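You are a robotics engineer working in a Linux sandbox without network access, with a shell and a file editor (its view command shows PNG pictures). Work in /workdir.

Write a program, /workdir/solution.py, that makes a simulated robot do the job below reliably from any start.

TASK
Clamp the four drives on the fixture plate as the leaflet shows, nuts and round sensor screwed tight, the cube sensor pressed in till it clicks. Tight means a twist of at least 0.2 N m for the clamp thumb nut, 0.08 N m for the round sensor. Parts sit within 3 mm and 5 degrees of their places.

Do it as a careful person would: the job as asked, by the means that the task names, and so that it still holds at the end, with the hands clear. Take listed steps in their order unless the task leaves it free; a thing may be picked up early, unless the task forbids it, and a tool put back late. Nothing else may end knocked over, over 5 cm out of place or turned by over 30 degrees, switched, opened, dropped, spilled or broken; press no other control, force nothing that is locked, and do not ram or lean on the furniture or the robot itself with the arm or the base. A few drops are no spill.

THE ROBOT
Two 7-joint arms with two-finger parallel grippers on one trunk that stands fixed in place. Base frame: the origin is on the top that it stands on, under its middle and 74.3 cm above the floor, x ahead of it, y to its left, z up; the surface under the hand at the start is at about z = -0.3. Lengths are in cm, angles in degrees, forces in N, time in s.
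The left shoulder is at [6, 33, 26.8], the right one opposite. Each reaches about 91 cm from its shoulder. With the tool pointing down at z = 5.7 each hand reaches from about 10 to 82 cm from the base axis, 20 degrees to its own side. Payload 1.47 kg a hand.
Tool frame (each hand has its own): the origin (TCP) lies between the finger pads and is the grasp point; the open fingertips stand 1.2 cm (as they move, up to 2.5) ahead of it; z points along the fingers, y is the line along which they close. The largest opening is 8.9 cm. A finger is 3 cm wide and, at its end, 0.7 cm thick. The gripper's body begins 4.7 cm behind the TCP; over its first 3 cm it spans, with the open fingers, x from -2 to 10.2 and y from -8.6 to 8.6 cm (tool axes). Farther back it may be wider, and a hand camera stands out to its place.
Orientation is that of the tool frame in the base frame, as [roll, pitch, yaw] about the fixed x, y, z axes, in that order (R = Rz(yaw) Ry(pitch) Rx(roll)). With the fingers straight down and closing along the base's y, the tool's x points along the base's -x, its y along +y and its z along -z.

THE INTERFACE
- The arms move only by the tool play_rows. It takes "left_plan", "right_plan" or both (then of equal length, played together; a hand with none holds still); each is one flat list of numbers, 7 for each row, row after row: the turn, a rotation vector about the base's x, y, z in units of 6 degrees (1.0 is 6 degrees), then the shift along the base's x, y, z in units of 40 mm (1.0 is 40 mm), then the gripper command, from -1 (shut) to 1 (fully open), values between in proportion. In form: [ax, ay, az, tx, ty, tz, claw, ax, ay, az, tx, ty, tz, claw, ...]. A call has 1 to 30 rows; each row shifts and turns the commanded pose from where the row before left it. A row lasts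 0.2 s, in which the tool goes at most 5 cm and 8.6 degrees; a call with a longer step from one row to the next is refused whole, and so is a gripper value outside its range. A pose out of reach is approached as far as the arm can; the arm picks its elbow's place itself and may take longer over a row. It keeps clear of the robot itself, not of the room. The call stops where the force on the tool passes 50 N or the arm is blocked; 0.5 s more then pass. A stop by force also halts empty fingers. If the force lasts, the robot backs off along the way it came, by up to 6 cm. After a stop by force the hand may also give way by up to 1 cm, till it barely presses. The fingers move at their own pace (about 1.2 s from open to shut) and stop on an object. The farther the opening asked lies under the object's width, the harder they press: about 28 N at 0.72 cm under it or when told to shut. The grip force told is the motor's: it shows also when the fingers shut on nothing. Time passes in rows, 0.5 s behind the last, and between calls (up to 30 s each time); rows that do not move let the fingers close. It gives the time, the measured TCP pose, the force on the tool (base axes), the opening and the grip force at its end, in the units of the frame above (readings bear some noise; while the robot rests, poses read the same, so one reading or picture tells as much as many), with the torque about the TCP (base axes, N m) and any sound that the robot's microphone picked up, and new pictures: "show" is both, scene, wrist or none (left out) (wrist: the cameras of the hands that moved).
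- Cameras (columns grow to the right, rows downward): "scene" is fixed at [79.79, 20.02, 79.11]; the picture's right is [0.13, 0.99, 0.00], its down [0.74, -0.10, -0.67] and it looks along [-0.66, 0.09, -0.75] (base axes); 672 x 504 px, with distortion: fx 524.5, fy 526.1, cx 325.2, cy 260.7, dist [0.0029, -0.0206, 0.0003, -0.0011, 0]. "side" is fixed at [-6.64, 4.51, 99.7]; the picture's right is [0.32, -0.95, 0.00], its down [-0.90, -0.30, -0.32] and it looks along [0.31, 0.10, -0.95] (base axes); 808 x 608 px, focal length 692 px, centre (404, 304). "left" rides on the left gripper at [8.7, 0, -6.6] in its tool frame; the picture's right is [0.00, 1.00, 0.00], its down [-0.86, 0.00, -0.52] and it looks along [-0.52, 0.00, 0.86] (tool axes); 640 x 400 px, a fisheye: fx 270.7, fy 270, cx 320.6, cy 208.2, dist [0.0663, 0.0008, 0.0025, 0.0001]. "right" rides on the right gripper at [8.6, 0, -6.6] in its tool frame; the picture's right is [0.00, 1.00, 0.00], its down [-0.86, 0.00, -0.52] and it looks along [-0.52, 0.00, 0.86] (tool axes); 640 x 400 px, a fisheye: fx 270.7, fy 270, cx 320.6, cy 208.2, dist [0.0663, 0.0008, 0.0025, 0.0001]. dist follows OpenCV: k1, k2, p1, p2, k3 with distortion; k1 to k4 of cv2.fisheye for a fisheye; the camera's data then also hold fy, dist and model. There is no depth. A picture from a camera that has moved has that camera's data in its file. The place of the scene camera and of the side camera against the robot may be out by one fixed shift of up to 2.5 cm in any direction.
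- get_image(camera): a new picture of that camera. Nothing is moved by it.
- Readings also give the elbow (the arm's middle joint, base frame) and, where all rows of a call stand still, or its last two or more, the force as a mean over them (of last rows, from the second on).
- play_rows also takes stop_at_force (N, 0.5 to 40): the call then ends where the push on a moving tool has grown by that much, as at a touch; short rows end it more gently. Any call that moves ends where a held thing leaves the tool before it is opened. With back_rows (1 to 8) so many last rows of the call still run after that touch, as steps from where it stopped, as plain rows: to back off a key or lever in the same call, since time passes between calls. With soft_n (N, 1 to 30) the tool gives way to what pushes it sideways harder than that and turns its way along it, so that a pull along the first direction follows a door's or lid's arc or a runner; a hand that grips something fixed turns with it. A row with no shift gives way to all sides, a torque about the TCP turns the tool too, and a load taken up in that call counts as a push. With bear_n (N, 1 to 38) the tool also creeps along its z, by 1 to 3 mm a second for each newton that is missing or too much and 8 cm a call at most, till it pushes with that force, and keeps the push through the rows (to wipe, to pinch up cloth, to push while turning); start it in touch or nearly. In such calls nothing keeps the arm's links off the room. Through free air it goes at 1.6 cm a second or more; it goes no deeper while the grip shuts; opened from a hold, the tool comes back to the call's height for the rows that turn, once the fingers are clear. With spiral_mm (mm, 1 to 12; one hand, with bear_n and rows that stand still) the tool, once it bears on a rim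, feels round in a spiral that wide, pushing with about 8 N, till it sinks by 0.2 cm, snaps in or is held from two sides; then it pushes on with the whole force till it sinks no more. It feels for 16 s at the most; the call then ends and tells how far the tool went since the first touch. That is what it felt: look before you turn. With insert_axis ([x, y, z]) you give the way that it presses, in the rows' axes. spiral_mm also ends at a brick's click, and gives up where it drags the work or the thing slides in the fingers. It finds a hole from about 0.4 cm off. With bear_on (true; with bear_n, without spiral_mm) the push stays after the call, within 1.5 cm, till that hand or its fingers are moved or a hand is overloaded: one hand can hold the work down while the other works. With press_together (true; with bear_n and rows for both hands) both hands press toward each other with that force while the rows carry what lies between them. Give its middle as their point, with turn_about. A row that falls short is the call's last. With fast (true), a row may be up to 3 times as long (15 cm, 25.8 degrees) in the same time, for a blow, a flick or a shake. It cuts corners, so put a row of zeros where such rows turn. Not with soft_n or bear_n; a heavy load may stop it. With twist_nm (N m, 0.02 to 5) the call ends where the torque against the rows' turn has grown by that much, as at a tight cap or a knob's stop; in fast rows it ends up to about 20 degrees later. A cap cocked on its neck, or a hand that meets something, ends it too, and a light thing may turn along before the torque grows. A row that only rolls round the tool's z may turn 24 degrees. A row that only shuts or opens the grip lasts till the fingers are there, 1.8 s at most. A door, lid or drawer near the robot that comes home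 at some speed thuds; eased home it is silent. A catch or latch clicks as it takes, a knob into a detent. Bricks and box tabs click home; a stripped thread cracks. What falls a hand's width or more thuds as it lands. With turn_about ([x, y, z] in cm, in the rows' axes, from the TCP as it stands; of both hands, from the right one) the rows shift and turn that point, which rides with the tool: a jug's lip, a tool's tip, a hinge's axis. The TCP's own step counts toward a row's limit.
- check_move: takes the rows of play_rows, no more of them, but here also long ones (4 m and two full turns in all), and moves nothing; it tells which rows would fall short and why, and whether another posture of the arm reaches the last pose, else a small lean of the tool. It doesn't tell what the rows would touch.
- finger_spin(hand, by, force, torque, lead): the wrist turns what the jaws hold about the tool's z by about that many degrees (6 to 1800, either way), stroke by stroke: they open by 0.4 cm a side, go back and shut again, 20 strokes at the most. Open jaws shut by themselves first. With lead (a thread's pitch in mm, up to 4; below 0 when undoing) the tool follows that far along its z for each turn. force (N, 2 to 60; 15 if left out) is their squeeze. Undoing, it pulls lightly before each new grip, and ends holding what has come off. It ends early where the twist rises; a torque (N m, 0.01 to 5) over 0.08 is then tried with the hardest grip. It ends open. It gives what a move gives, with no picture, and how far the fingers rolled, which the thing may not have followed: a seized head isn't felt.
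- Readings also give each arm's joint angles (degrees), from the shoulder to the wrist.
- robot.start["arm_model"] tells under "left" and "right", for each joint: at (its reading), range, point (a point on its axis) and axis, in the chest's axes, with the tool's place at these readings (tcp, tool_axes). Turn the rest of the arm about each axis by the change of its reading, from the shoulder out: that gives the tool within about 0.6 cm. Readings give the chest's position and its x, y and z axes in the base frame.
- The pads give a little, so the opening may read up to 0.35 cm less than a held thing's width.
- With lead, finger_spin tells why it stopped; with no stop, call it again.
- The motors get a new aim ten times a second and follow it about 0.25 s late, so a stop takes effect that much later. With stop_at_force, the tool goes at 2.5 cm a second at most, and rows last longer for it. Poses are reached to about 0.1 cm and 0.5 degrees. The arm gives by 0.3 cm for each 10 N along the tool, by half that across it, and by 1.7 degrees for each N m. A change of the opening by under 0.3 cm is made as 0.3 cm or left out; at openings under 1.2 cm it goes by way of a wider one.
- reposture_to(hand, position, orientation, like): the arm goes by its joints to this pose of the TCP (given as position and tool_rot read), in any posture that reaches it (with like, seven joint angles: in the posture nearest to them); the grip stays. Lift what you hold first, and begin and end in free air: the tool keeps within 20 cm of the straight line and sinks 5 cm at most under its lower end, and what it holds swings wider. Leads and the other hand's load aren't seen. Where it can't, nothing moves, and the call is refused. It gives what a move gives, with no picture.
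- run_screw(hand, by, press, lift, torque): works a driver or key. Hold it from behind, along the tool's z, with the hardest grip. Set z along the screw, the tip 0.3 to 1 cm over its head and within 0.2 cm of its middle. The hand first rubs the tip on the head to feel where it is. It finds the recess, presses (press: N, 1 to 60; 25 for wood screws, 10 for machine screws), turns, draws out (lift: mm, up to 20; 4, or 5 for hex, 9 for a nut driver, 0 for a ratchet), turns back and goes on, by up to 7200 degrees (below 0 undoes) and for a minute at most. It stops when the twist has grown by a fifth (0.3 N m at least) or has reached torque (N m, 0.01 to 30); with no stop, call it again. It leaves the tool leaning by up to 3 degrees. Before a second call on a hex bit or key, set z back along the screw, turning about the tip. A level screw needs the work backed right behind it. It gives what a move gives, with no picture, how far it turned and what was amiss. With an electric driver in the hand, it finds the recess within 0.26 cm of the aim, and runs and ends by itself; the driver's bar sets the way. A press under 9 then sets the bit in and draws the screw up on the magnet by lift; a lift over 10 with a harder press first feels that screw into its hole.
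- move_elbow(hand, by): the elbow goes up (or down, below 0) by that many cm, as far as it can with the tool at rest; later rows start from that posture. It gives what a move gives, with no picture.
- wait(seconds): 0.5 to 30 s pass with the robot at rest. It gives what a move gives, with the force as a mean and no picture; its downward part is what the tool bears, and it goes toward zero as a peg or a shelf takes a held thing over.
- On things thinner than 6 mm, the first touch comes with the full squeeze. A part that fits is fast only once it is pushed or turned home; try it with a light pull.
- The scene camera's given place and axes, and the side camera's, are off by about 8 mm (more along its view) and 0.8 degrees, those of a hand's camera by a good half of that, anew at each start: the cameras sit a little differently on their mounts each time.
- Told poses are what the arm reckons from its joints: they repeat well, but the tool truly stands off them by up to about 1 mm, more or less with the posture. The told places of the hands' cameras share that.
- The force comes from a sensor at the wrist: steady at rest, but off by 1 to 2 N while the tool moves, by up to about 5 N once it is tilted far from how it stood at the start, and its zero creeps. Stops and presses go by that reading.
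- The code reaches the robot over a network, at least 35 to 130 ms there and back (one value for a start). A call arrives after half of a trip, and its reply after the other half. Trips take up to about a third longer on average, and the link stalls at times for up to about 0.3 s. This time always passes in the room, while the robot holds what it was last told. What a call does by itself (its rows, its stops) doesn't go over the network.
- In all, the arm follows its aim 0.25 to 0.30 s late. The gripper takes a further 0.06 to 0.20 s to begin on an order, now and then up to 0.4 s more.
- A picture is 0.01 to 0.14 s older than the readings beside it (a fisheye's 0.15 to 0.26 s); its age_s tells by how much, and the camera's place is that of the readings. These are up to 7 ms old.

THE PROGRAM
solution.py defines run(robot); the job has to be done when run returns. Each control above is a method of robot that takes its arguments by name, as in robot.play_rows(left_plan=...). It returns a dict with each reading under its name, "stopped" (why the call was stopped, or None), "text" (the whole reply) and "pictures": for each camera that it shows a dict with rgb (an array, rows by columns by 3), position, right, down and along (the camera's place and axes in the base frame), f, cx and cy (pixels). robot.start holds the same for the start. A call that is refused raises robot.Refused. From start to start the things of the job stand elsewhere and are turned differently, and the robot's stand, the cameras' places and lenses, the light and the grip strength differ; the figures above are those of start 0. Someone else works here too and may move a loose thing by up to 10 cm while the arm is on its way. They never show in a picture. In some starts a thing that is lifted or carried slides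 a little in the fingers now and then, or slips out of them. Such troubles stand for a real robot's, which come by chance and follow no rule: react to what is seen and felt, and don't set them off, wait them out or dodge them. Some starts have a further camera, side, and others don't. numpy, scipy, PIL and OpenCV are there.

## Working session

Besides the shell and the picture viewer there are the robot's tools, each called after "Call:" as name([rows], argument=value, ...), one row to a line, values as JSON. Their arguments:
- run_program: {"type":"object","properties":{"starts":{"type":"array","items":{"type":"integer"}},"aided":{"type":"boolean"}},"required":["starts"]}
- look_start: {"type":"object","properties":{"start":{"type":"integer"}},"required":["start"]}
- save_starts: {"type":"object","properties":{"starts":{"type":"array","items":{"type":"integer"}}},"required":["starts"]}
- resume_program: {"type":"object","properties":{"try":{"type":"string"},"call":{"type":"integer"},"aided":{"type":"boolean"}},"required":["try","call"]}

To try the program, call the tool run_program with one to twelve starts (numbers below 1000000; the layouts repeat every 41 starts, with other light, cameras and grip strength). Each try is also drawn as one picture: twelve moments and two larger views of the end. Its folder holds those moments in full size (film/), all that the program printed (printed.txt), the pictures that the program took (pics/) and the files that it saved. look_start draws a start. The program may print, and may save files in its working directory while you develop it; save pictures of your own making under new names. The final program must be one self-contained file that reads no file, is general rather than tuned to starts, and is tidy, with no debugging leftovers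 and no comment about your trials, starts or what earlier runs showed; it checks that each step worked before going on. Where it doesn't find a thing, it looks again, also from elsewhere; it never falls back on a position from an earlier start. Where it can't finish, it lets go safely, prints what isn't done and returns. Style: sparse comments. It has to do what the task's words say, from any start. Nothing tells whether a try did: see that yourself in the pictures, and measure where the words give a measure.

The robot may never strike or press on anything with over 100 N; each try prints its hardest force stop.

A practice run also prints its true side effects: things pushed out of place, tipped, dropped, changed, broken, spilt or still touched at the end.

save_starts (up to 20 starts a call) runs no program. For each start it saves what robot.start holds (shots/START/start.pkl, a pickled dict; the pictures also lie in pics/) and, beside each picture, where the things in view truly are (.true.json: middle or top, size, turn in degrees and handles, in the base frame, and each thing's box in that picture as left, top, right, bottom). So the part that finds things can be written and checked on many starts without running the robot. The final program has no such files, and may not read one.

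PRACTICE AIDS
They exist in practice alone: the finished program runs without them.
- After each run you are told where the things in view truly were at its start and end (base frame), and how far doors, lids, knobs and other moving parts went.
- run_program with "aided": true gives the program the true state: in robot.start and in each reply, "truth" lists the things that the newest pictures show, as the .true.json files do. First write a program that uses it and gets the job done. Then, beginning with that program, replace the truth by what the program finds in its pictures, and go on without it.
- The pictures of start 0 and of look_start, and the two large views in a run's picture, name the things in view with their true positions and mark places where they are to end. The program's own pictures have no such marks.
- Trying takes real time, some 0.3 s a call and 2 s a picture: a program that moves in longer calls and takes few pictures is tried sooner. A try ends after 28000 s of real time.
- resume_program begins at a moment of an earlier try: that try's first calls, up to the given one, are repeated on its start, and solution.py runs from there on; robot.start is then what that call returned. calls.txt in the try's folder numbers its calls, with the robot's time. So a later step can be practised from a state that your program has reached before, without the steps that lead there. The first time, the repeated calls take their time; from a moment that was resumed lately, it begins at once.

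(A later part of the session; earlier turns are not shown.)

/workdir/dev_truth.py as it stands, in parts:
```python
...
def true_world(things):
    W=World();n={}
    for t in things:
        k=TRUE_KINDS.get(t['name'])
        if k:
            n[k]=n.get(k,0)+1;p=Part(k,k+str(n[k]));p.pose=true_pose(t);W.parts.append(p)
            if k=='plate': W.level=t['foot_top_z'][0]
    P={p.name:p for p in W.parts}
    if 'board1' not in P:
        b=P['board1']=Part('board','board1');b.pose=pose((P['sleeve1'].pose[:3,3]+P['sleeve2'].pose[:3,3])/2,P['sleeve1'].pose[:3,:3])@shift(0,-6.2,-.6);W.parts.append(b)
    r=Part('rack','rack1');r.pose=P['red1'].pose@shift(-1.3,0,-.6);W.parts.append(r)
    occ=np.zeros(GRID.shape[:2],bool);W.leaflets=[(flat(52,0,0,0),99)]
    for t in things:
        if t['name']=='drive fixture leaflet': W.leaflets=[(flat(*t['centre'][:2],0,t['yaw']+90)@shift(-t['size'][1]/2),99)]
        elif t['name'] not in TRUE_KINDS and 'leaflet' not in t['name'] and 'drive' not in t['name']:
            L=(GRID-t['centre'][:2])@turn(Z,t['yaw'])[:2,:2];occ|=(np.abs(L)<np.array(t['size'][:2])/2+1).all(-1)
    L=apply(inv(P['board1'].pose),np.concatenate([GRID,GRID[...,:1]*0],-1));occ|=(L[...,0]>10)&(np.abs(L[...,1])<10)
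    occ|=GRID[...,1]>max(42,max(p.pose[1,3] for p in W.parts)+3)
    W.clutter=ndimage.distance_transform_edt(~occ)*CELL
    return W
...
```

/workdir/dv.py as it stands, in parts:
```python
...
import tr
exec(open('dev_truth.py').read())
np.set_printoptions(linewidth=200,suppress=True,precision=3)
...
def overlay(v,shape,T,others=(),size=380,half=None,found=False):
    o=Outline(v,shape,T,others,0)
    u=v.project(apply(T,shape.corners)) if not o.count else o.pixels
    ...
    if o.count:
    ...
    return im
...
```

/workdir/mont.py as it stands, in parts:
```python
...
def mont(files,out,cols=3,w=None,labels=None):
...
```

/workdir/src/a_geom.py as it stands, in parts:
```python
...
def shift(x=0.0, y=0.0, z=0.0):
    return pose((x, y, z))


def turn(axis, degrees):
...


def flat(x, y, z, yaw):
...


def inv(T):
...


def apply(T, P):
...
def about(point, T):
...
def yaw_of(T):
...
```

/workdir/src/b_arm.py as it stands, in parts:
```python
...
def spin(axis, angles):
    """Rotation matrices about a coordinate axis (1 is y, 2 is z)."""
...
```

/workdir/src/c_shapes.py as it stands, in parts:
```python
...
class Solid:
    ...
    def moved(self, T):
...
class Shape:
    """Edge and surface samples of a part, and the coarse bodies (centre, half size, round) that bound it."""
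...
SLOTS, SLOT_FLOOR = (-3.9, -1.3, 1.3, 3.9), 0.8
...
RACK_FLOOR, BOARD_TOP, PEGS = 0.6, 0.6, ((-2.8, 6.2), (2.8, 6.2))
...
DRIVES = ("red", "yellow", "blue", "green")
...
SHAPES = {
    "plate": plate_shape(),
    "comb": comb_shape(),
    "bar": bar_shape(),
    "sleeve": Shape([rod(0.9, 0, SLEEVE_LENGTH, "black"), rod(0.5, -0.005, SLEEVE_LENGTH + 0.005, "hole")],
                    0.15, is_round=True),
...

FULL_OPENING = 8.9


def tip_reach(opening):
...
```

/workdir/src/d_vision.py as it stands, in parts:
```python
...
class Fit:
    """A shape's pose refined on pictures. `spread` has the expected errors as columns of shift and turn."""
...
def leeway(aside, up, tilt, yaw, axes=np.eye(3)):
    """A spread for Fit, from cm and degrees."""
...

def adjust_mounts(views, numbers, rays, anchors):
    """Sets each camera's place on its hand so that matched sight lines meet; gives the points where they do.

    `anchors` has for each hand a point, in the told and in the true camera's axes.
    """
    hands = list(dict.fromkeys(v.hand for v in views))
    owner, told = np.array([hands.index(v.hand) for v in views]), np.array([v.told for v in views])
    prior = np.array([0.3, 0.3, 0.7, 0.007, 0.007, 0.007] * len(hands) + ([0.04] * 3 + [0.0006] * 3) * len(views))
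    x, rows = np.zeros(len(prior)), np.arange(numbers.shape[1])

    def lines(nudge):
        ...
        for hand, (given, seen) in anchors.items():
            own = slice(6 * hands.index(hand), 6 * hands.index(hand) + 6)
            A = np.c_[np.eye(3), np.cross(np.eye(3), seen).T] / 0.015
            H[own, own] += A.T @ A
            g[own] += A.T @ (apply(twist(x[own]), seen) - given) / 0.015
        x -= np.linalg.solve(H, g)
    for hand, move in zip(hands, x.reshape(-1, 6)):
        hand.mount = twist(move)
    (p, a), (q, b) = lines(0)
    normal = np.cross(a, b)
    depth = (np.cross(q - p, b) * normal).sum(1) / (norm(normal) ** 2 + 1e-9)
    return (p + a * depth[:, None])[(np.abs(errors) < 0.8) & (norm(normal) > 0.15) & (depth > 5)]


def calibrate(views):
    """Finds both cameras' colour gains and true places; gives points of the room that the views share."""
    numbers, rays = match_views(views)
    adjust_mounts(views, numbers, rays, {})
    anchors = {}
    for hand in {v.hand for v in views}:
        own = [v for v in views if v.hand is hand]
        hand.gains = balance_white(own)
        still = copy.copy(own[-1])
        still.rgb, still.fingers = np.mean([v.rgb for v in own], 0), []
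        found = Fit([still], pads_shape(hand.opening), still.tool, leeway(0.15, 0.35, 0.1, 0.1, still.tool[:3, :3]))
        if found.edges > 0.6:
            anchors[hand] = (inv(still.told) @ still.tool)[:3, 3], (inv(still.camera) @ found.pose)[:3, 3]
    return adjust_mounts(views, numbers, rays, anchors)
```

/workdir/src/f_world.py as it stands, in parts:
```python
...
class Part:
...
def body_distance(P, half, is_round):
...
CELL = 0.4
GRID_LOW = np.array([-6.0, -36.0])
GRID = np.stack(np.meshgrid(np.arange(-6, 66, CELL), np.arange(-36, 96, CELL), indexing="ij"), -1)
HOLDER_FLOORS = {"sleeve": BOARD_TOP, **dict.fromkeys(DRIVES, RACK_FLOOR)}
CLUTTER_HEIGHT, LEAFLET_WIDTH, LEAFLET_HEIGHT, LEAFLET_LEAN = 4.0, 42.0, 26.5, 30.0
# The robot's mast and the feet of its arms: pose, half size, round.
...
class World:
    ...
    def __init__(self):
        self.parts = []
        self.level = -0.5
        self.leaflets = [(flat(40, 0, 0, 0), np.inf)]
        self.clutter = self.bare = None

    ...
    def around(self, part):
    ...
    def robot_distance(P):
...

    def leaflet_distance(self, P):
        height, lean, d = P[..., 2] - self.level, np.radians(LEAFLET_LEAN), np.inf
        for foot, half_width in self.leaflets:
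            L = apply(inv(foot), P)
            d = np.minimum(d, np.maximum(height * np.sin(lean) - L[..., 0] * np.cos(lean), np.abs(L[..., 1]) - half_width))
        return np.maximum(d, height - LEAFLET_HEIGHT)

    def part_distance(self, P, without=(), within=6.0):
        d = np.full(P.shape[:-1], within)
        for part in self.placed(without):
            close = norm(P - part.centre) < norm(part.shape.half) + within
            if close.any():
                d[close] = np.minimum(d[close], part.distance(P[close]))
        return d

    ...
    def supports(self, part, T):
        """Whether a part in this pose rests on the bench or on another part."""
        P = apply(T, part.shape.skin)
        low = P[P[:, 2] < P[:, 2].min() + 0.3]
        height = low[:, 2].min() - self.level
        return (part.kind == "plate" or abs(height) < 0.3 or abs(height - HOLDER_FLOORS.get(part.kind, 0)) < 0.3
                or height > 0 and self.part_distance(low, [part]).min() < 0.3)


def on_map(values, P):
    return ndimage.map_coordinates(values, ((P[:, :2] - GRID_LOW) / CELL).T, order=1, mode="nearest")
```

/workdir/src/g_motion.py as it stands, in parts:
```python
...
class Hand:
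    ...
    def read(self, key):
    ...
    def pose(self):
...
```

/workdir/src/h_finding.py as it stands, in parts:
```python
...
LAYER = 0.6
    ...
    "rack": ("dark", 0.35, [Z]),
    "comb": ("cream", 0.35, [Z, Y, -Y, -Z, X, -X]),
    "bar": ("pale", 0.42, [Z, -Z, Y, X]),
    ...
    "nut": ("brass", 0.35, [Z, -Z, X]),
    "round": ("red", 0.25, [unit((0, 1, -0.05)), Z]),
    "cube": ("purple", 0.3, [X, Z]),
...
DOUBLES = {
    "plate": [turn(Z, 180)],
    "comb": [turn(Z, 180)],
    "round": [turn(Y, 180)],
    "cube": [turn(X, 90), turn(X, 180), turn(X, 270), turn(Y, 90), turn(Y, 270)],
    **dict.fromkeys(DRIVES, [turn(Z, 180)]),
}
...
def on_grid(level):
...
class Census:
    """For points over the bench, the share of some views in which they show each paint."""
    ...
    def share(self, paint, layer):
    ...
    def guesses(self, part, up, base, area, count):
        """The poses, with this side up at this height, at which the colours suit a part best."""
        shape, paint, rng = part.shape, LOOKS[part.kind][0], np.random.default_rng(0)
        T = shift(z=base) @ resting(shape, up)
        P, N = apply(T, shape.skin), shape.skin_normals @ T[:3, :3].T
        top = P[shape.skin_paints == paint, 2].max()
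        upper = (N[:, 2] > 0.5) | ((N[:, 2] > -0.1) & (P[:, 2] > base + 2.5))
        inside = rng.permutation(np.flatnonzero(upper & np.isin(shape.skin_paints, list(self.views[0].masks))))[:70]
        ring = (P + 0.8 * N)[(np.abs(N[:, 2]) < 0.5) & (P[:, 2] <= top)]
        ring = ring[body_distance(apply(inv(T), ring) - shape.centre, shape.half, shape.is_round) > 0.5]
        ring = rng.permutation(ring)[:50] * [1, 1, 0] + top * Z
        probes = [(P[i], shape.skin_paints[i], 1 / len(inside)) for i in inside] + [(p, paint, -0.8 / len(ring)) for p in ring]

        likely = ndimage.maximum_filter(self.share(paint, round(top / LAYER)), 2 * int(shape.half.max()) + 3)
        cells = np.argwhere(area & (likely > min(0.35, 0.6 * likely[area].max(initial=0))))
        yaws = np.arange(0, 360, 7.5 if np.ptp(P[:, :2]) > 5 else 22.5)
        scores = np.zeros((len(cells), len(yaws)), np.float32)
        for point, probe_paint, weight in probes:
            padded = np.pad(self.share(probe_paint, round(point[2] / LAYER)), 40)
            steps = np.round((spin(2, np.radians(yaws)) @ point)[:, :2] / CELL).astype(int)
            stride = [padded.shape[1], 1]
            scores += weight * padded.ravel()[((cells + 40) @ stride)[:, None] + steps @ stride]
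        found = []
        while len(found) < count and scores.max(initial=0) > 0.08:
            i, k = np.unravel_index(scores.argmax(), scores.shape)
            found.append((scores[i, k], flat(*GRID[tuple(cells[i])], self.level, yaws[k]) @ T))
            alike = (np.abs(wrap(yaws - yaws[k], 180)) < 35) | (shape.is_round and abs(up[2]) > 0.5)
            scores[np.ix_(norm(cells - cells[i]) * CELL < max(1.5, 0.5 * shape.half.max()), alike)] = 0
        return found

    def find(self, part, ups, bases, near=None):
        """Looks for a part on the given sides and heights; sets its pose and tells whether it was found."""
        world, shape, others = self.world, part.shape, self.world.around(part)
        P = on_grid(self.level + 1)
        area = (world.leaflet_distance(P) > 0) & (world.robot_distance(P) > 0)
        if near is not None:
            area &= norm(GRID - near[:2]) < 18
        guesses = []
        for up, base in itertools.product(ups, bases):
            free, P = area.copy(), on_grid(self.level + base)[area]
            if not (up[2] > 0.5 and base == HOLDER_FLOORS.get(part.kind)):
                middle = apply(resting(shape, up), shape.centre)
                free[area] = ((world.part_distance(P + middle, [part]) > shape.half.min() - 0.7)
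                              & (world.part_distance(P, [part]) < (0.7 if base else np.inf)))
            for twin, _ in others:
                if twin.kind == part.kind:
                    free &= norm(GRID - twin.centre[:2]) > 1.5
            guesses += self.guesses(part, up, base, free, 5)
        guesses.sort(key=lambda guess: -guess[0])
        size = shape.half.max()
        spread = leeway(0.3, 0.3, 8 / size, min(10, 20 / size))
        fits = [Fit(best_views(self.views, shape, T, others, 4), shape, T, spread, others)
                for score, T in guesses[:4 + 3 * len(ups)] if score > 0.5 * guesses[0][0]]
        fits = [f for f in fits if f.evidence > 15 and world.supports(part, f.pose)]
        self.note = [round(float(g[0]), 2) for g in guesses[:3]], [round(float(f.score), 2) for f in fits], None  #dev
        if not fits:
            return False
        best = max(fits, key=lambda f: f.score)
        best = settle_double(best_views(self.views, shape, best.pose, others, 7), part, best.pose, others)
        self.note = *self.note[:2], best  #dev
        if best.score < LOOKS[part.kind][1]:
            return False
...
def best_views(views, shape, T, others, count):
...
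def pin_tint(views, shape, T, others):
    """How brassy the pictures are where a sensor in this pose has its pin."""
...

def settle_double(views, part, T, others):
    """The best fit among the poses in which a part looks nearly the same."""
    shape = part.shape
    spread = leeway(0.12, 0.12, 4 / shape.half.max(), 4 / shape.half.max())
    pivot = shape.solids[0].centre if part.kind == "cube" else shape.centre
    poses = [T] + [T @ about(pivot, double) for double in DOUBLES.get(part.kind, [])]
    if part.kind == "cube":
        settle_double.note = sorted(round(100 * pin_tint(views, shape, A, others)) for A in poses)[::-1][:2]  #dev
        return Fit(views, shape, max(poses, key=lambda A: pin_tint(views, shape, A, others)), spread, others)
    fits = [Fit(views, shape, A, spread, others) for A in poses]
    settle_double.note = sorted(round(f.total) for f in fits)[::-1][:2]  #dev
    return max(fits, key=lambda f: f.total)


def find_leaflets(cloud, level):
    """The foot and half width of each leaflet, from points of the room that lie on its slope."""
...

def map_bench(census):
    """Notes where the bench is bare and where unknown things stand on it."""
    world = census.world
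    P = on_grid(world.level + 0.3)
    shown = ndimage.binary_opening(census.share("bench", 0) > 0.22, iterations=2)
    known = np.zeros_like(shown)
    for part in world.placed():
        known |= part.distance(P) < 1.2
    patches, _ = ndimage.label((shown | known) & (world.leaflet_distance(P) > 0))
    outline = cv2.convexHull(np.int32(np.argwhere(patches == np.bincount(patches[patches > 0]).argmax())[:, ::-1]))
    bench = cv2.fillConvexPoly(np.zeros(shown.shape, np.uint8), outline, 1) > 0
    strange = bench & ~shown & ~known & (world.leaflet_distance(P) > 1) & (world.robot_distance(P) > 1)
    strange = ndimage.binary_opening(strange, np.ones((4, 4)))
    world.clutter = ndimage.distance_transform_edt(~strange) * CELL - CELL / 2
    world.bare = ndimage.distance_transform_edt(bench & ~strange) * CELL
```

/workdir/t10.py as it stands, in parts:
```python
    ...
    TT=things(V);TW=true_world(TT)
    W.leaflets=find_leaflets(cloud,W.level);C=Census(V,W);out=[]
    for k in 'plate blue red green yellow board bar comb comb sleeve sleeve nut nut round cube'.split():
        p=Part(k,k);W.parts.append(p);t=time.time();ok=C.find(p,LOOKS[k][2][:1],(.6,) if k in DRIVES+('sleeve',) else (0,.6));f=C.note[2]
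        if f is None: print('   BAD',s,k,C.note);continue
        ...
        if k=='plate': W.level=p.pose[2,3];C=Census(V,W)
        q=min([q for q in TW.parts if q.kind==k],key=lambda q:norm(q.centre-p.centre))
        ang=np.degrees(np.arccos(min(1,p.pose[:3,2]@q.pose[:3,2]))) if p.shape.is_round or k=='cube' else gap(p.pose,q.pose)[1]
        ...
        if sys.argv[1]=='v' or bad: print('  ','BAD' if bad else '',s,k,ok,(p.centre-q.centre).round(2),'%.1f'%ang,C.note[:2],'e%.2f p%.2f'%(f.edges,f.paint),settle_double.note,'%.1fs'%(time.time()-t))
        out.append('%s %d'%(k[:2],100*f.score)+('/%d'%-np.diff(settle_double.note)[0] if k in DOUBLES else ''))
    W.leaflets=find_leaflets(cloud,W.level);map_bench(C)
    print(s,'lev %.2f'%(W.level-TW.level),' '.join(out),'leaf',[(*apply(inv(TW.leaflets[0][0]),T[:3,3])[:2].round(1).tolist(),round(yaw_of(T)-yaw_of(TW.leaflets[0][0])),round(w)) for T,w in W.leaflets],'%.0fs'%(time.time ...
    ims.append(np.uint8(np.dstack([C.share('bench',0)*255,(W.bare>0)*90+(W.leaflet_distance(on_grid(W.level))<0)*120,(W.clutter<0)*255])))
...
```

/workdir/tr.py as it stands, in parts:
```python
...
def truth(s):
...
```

View /workdir/v/a.png

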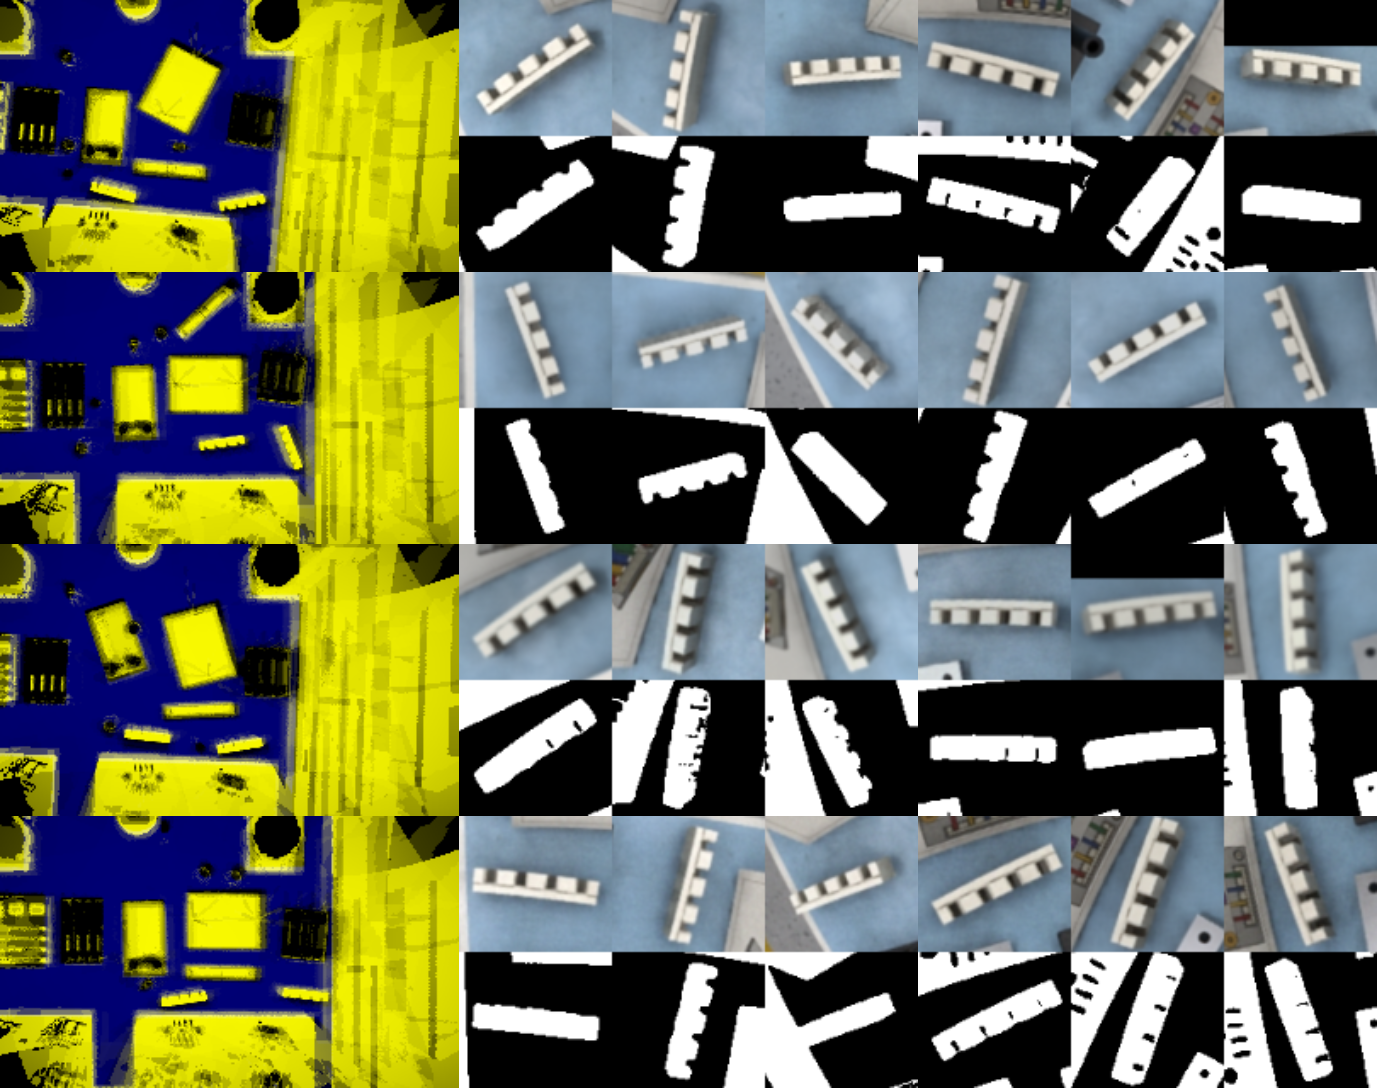

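View /workdir/v/map1.png

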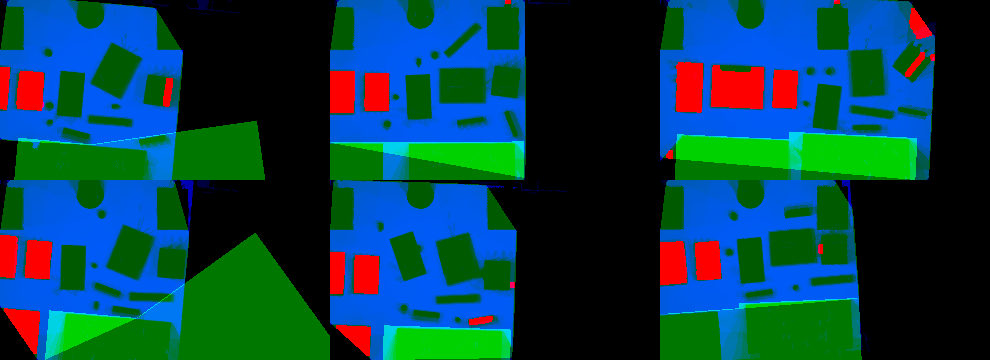

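```bash
cd /workdir && export OMP_NUM_THREADS=1 && python3 - <<'EOF'
import tr,numpy as np
f=[]
for s in range(41):
    for t in tr.truth(s):
        if 'leaflet' in t['name']: f.append((round(t['centre'][0]-t['size'][1]/2-abs(np.sin(np.radians(t['yaw']+90)))*21,1),s))
print(sorted(f)[:4],sorted(f)[-2:])
s=open('src/f_world.py').read()
a=s.index('    def leaflet_distance');b=s.index('    def part_distance')
s=s[:a]+'''    def leaflet_distance(self, P):
        height = P[..., 2] - self.level
        feet = P - height[..., None] * np.tan(LEAFLET_LEAN) * X
        return np.maximum(on_map(self.leaflets, feet), height - LEAFLET_HEIGHT)

'''+s[b:]
s=s.replace("CLUTTER_HEIGHT, LEAFLET_WIDTH, LEAFLET_HEIGHT, LEAFLET_LEAN = 4.0, 42.0, 26.5, 30.0","CLUTTER_HEIGHT, LEAFLET_HEIGHT, LEAFLET_LEAN, LEAFLET_NEAREST = 4.0, 26.5, np.radians(30), 40.0")
s=s.replace('''        self.leaflets = [(flat(40, 0, 0, 0), np.inf)]
        self.clutter = self.bare = None''','''        self.leaflets = (LEAFLET_NEAREST - GRID[..., 0]) * np.cos(LEAFLET_LEAN)
        self.bench = self.clutter = self.bare = None''')
s=s.replace("((P[:, :2] - GRID_LOW) / CELL).T, order","np.moveaxis((P[..., :2] - GRID_LOW) / CELL, -1, 0), order")
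open('src/f_world.py','w').write(s)

s=open('src/d_vision.py').read()
a=s.index('    (p, a), (q, b) = lines(0)');b=s.index('\n\ndef calibrate')
s=s[:a]+s[b:]
s=s.replace(" so that matched sight lines meet; gives the points where they do."," so that matched sight lines meet.")
s=s.replace("true places; gives points of the room that the views share.","true places.").replace("    return adjust_mounts(","    adjust_mounts(")
open('src/d_vision.py','w').write(s)

s=open('src/c_shapes.py').read()
s=s.replace('''
FULL_OPENING = 8.9
''','''# What the two holders come stocked with.
STOCK = {
    "rack": [(colour, shift(x, 0, RACK_FLOOR)) for colour, x in zip(("yellow", "green", "red", "blue"), SLOTS)],
    "board": [("sleeve", shift(*peg, BOARD_TOP)) for peg in PEGS],
}
SHAPES.update({f"full {holder}": Shape(SHAPES[holder].solids + [s.moved(T) for kind, T in stock for s in SHAPES[kind].solids], 0.35)
               for holder, stock in STOCK.items()})
BOSS_SHAPE = Shape(SHAPES["plate"].solids[1:3], 0.12)

FULL_OPENING = 8.9
''')
open('src/c_shapes.py','w').write(s)

s=open('src/h_finding.py').read()
s=s.replace('''    "comb": ("cream"''','''    "full board": ("dark", 0.4, [Z]),
    "full rack": ("blue", 0.25, [Z]),
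    "comb": ("cream"''')
s=s.replace('''    "plate": [turn(Z, 180)],
    "comb": [turn(Z, 180)],
''','').replace("dict.fromkeys(DRIVES, [turn(Z, 180)])",'dict.fromkeys(("plate", "full board", "full rack", "comb") + DRIVES, [turn(Z, 180)])')
a=s.index('        ring = (P + 0.8');b=s.index('        found = []')
s=s[:a]+'''        ring = (P + 0.8 * N)[(np.abs(N[:, 2]) < 0.5) & (P[:, 2] <= top)]
        ring = ring[body_distance(apply(inv(T), ring) - shape.centre, shape.half, shape.is_round) > 0.5]
        ring = rng.permutation(ring) * [1, 1, 0] + top * Z
        side = np.round(np.arctan2(*(ring / np.abs(ring).max(0)).T[:2]) / (np.pi / 2)) % 4

        likely = ndimage.maximum_filter(self.share(paint, round(top / LAYER)), 4 * int(shape.half.max()) + 3)
        cells = np.argwhere(area & (likely > min(0.35, 0.6 * likely[area].max(initial=0))))
        yaws = np.arange(0, 360, 7.5 if np.ptp(P[:, :2]) > 5 else 22.5)

        def shown(point, its_paint):
            padded = np.pad(self.share(its_paint, round(point[2] / LAYER)), 40)
            steps, stride = np.round((spin(2, np.radians(yaws)) @ point)[:, :2] / CELL).astype(int), [padded.shape[1], 1]
            return padded.ravel()[((cells + 40) @ stride)[:, None] + steps @ stride]

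        beside = [sum(shown(p, paint) for p in group) / max(len(group), 1) for group in (ring[side == k][:12] for k in range(4))]
        scores = sum(shown(P[i], shape.skin_paints[i]) for i in inside) / len(inside) - 0.4 * (np.mean(beside, 0) + np.max(beside, 0))
'''+s[b:]
s=s.replace("        area = (world.leaflet_distance(P) > 0) & (world.robot_distance(P) > 0)","        area = ndimage.binary_dilation(world.bench, iterations=3) & (world.robot_distance(P) > 0)")
s=s.replace('''        fits = [Fit(best_views(self.views, shape, T, others, 4), shape, T, spread, others)
                for score, T in guesses[:4 + 3 * len(ups)] if score > 0.5 * guesses[0][0]]
''','''        poses = [T for score, T in guesses[:3 + 3 * len(ups)] if score > 0.5 * guesses[0][0]]
        if part.kind != "cube":
            poses = [double for T in poses for double in doubles(part, T)]
        fits = [Fit(best_views(self.views, shape, T, others, 4), shape, T, spread, others) for T in poses]
''')
a=s.index('def settle_double');s=s[:a]+'''def doubles(part, T):
    pivot = part.shape.solids[0].centre if part.kind == "cube" else part.shape.centre
    return [T] + [T @ about(pivot, double) for double in DOUBLES.get(part.kind, [])]


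def settle_double(views, part, T, others):
    """The fit at the right one of the poses in which a part looks nearly the same."""
    shape = part.shape
    spread = leeway(0.12, 0.12, 4 / shape.half.max(), 4 / shape.half.max())

    def merit(A):
        if part.kind == "cube":
            return pin_tint(views, shape, A, others)
        if part.kind == "plate":
            return Fit(views, BOSS_SHAPE, A, leeway(0.05, 0.05, 0.1, 0.1), others).edges
        return Fit(views, shape, A, spread, others).total

    settle_double.note = sorted(round(merit(A), 2) for A in doubles(part, T))[::-1][:2]  #dev
    return Fit(views, shape, max(doubles(part, T), key=merit), spread, others)


def bench_seen(census):
    """The cells that show the bench or a known part on it."""
    world = census.world
    shown = ndimage.binary_opening(census.share("bench", 0) > 0.22, iterations=2)
    patches, _ = ndimage.label(shown | (world.part_distance(on_grid(world.level + 0.3)) < 0.8))
    sure = ndimage.binary_erosion(census.share("bench", 0) > 0.7, iterations=4)
    return np.isin(patches, patches[sure])


def outline_bench(census):
    seen = bench_seen(census)
    outline = cv2.convexHull(np.int32(np.argwhere(seen)[:, ::-1]))
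    census.world.bench = cv2.fillConvexPoly(np.zeros(seen.shape, np.uint8), outline, 1) > 0


def map_bench(census):
    """Notes where the leaflets and unknown things stand, and where the bench is bare."""
    world, seen = census.world, bench_seen(census)
    far = GRID[..., 0] > LEAFLET_NEAREST
    behind = far & (np.cumsum(seen[::-1], 0)[::-1] == 0) & (GRID[..., 1] < GRID[seen & far, 1].max())
    behind = ndimage.binary_opening(behind, np.ones((1, 15)))
    world.leaflets = ndimage.distance_transform_edt(~behind, (CELL * np.cos(LEAFLET_LEAN), CELL)) - CELL / 2
    strange = world.bench & ~seen & (world.leaflets > 1) & (world.robot_distance(on_grid(world.level)) > 1)
    strange = ndimage.binary_opening(strange, np.ones((9, 9)))
    world.clutter = ndimage.distance_transform_edt(~strange) * CELL - CELL / 2
    world.bare = ndimage.distance_transform_edt(np.pad(world.bench & ~strange & ~behind, 1))[1:-1, 1:-1] * CELL
'''
s=s.replace('"round": ("red", 0.25','"round": ("red", 0.2')
open('src/h_finding.py','w').write(s)
s=open('src/f_world.py').read()
s=s.replace("low = P[P[:, 2] < P[:, 2].min() + 0.3]","low = P[P[:, 2] < P[:, 2].mean()]")
s=s.replace('''(part.kind == "plate" or abs(height) < 0.3 or abs(height - HOLDER_FLOORS.get(part.kind, 0)) < 0.3
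                or height > 0 and self.part_distance(low, [part]).min() < 0.3)''','''part.kind == "plate" or abs(height) < 0.4 or height > 0 and self.part_distance(low, [part]).min() < 0.3''')
open('src/f_world.py','w').write(s)
s=open('t10.py').read()
s=s.replace("W.leaflets=find_leaflets(cloud,W.level);C=Census(V,W);","C=Census(V,W);outline_bench(C);").replace("W.leaflets=find_leaflets(cloud,W.level);map_bench","map_bench")
s=s.replace("'plate blue red green yellow board bar comb comb sleeve sleeve nut nut round cube'.split()","'plate,full rack,full board,bar,comb,comb,nut,nut,round,cube'.split(',')")
s=s.replace("(.6,) if k in DRIVES+('sleeve',) else (0,.6)","(0,) if k[:2] in ('pl','fu') else (0,.6)")
s=s.replace("        q=min([q for q in TW.parts if q.kind==k]","""        if k[:4]=='full':
            p.kind=k[5:];p.shape=SHAPES[p.kind];new=[]
            for kk,T in STOCK[p.kind]: n=Part(kk,kk);n.pose=p.pose@T;W.parts.append(n);new.append(n)
            for n in new: g=Fit(best_views(V,n.shape,n.pose,W.around(n),4),n.shape,n.pose,leeway(.1,.05,.5,.5),W.around(n));out.append('%d'%(100*g.score))
        q=min([q for q in TW.parts if q.kind==p.kind]""")
s=s.replace("('/%d'%-np.diff(settle_double.note)[0]","('/%.3g'%-np.diff(settle_double.note)[0]")
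s=s.replace(",'leaf',[(*apply(inv(TW.leaflets[0][0]),T[:3,3])[:2].round(1).tolist(),round(yaw_of(T)-yaw_of(TW.leaflets[0][0])),round(w)) for T,w in W.leaflets]","")
s=s.replace("ang>8","(ang>8 and k not in('round','cube'))").replace("    map_bench(C)","    map_bench(C);ov+=[overlay(best_views(V,p.shape,p.pose,W.around(p),1)[0],p.shape,p.pose,size=150) for p in W.parts[-2:]]").replace("ims=[]","ims=[];ov=[]")
s+="mont(ov,f'v/ov{sys.argv[2]}.png',6)\n"
open('t10.py','w').write(s)
s=open('dev_truth.py').read()
s=s.replace(";W.leaflets=[(flat(52,0,0,0),99)]",";beh=GRID[...,0]>62")
s=s.replace("if t['name']=='drive fixture leaflet': W.leaflets=[(flat(*t['centre'][:2],0,t['yaw']+90)@shift(-t['size'][1]/2),99)]","if 'leaflet' in t['name']: L=apply(inv(flat(*t['centre'][:2],0,t['yaw']+90)@shift(-t['size'][1]/2)),on_grid(0));beh|=(L[...,0]>-.3)&(abs(L[...,1])<22)")
s=s.replace("    occ|=GRID[...,1]>max(42,max(p.pose[1,3] for p in W.parts)+3)\n","    W.bench=GRID[...,1]<max(42,max(p.pose[1,3] for p in W.parts)+3);W.leaflets=ndimage.distance_transform_edt(~beh,(CELL*.866,CELL))-.2;W.bare=ndimage.distance_transform_edt(W.bench&~occ&~beh)*CELL\n")
open('dev_truth.py','w').write(s)
EOF
(python3 t10.py q 1 5 6 8 12 17 > /tmp/a.txt 2>&1 & python3 t10.py q 18 22 25 29 30 38 > /tmp/b.txt 2>&1; wait); cat /tmp/a.txt /tmp/b.txt; python3 -c "
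import cv2,numpy as np
a=[cv2.imread('v/%s.png'%n) for n in ('map1','map18','ov1','ov18')];w=max(i.shape[1] for i in a)
cv2.imwrite('v/a.png',np.vstack([np.pad(i,((0,0),(0,w-i.shape[1]),(0,0))) for i in a]))"
```

```text
[(np.float64(41.5), 17), (np.float64(43.7), 21), (np.float64(44.4), 35), (np.float64(44.5), 22)] [(np.float64(52.6), 40), (np.float64(53.1), 36)]
1 lev -0.07 pl 63/0.44 66 33 73 81 fu 58/1.3e+03 62 70 fu 77/328 ba 82 co 61/155 co 62/180 nu 70 nu 66 ro 51/137 cu 48/0.18 18s
   BAD 5 full rack False [30.14 -7.83  0.2 ] 172.5 ([0.27, 0.27, 0.26], [0.0, 0.01, 0.01, 0.01, 0.0]) e0.11 p0.11 [np.float64(-428.1), np.float64(-479.46)] 3.4s
5 lev -0.10 pl 61/0.44 0 2 2 1 fu 1/51.4 53 54 fu 77/292 ba 70 co 58/134 co 50/147 nu 60 nu 50 ro 36/110 cu 42/0.37 18s
6 lev -0.10 pl 59/0.63 41 29 47 35 fu 42/386 37 30 fu 59/299 ba 65 co 57/126 co 57/62.9 nu 57 nu 56 ro 47/160 cu 42/0.49 18s
   BAD 8 full rack False [-6.45  0.78 -0.16] 2.6 ([0.27, 0.27, 0.26], [0.01, 0.01, 0.0, 0.01, 0.01, 0.05, 0.02]) e0.23 p0.27 [np.float64(-128.57), np.float64(-449.7)] 3.3s
8 lev -0.02 pl 57/0.63 8 5 8 7 fu 6/321 49 58 fu 64/221 ba 67 co 54/167 co 54/124 nu 64 nu 49 ro 33/116 cu 40/0.29 17s
   BAD 12 full rack False [ 22.35 -11.27   0.28] 79.0 ([0.27, 0.27, 0.26], [0.0, 0.0, 0.01]) e0.07 p0.15 [np.float64(-454.24), np.float64(-540.68)] 3.4s
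12 lev -0.17 pl 58/0.42 1 1 2 0 fu 1/86.4 42 55 fu 69/240 ba 69 co 50/112 co 44/93.8 nu 62 nu 56 ro 24/87.4 cu 30/0.32 18s
   BAD 17 full rack False [-7.64 -0.65 -0.  ] 7.8 ([0.29, 0.27, 0.26], [0.06, 0.03, 0.01, 0.02, 0.0, 0.01]) e0.21 p0.30 [np.float64(-92.71), np.float64(-273.0)] 3.4s
17 lev -0.04 pl 60/0.41 10 3 4 6 fu 6/180 46 39 fu 71/223 ba 73 co 57/128 co 54/134 nu 64 nu 50 ro 55/161 cu 44/0.39 18s
18 lev -0.05 pl 66/0.54 78 61 78 77 fu 65/1.02e+03 50 55 fu 67/269 ba 64 co 62/160 co 57/145 nu 72 nu 58 ro 35/91.6 cu 47/0.32 19s
   BAD 22 full rack False [-7.    0.11  0.04] 0.9 ([0.27, 0.26, 0.26], [0.02, 0.0, 0.05, 0.03, 0.0]) e0.23 p0.29 [np.float64(-95.39), np.float64(-356.44)] 3.5s
22 lev -0.05 pl 48/0.37 10 3 6 7 fu 6/261 32 44 fu 64/140 ba 68 co 53/122 co 53/131 nu 55 nu 40 ro 29/100 cu 40/0.27 19s
   BAD 25 full rack False [ 35.02 -11.32  -0.25] 171.6 ([0.28, 0.27, 0.27], [0.01, 0.01, 0.01, 0.01, 0.01, 0.01, 0.0]) e0.11 p0.11 [np.float64(-346.68), np.float64(-415.03)] 3.1s
25 lev -0.14 pl 64/0.44 1 1 2 1 fu 1/68.3 58 63 fu 78/283 ba 78 co 60/183 co 58/111 nu 62 nu 60 ro 38/111 cu 39/0.45 16s
   BAD 29 full rack False [-6.83  0.67 -0.  ] 1.4 ([0.29, 0.26, 0.26], [0.07, 0.02, 0.01, 0.02, 0.01, 0.0, 0.01, 0.01]) e0.25 p0.28 [np.float64(-89.78), np.float64(-380.63)] 3.2s
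29 lev -0.06 pl 66/0.49 12 6 7 8 fu 6/291 62 64 fu 82/305 ba 84 co 65/137 co 64/172 nu 68 nu 66 ro 54/144 cu 44/0.46 17s
   BAD 30 full rack False [-6.34 -0.88  0.01] 0.8 ([0.28, 0.27, 0.26], [0.09, 0.02, 0.01, 0.0, 0.01, 0.02, 0.01, 0.0, 0.01, 0.01]) e0.26 p0.32 [np.float64(-22.48), np.float64(-380.67)] 3.3s
   BAD 30 full board True [ 0.01 -0.13 -0.28] 0.5 ([0.85, 0.46, 0.45], [0.83, 0.62, 0.22, 0.24, 0.11, 0.05]) e0.81 p0.97 [np.float64(1309.77), np.float64(1045.82)] 2.0s
30 lev -0.20 pl 58/0.49 12 7 9 10 fu 8/358 53 53 fu 78/264 ba 69 co 60/117 co 59/117 nu 62 nu 54 ro 26/85.4 cu 43/0.33 18s
38 lev -0.10 pl 59/0.47 80 58 76 73 fu 63/1.05e+03 57 58 fu 77/257 ba 71 co 60/139 co 58/141 nu 61 nu 52 ro 34/111 cu 44/0.53 19s
```

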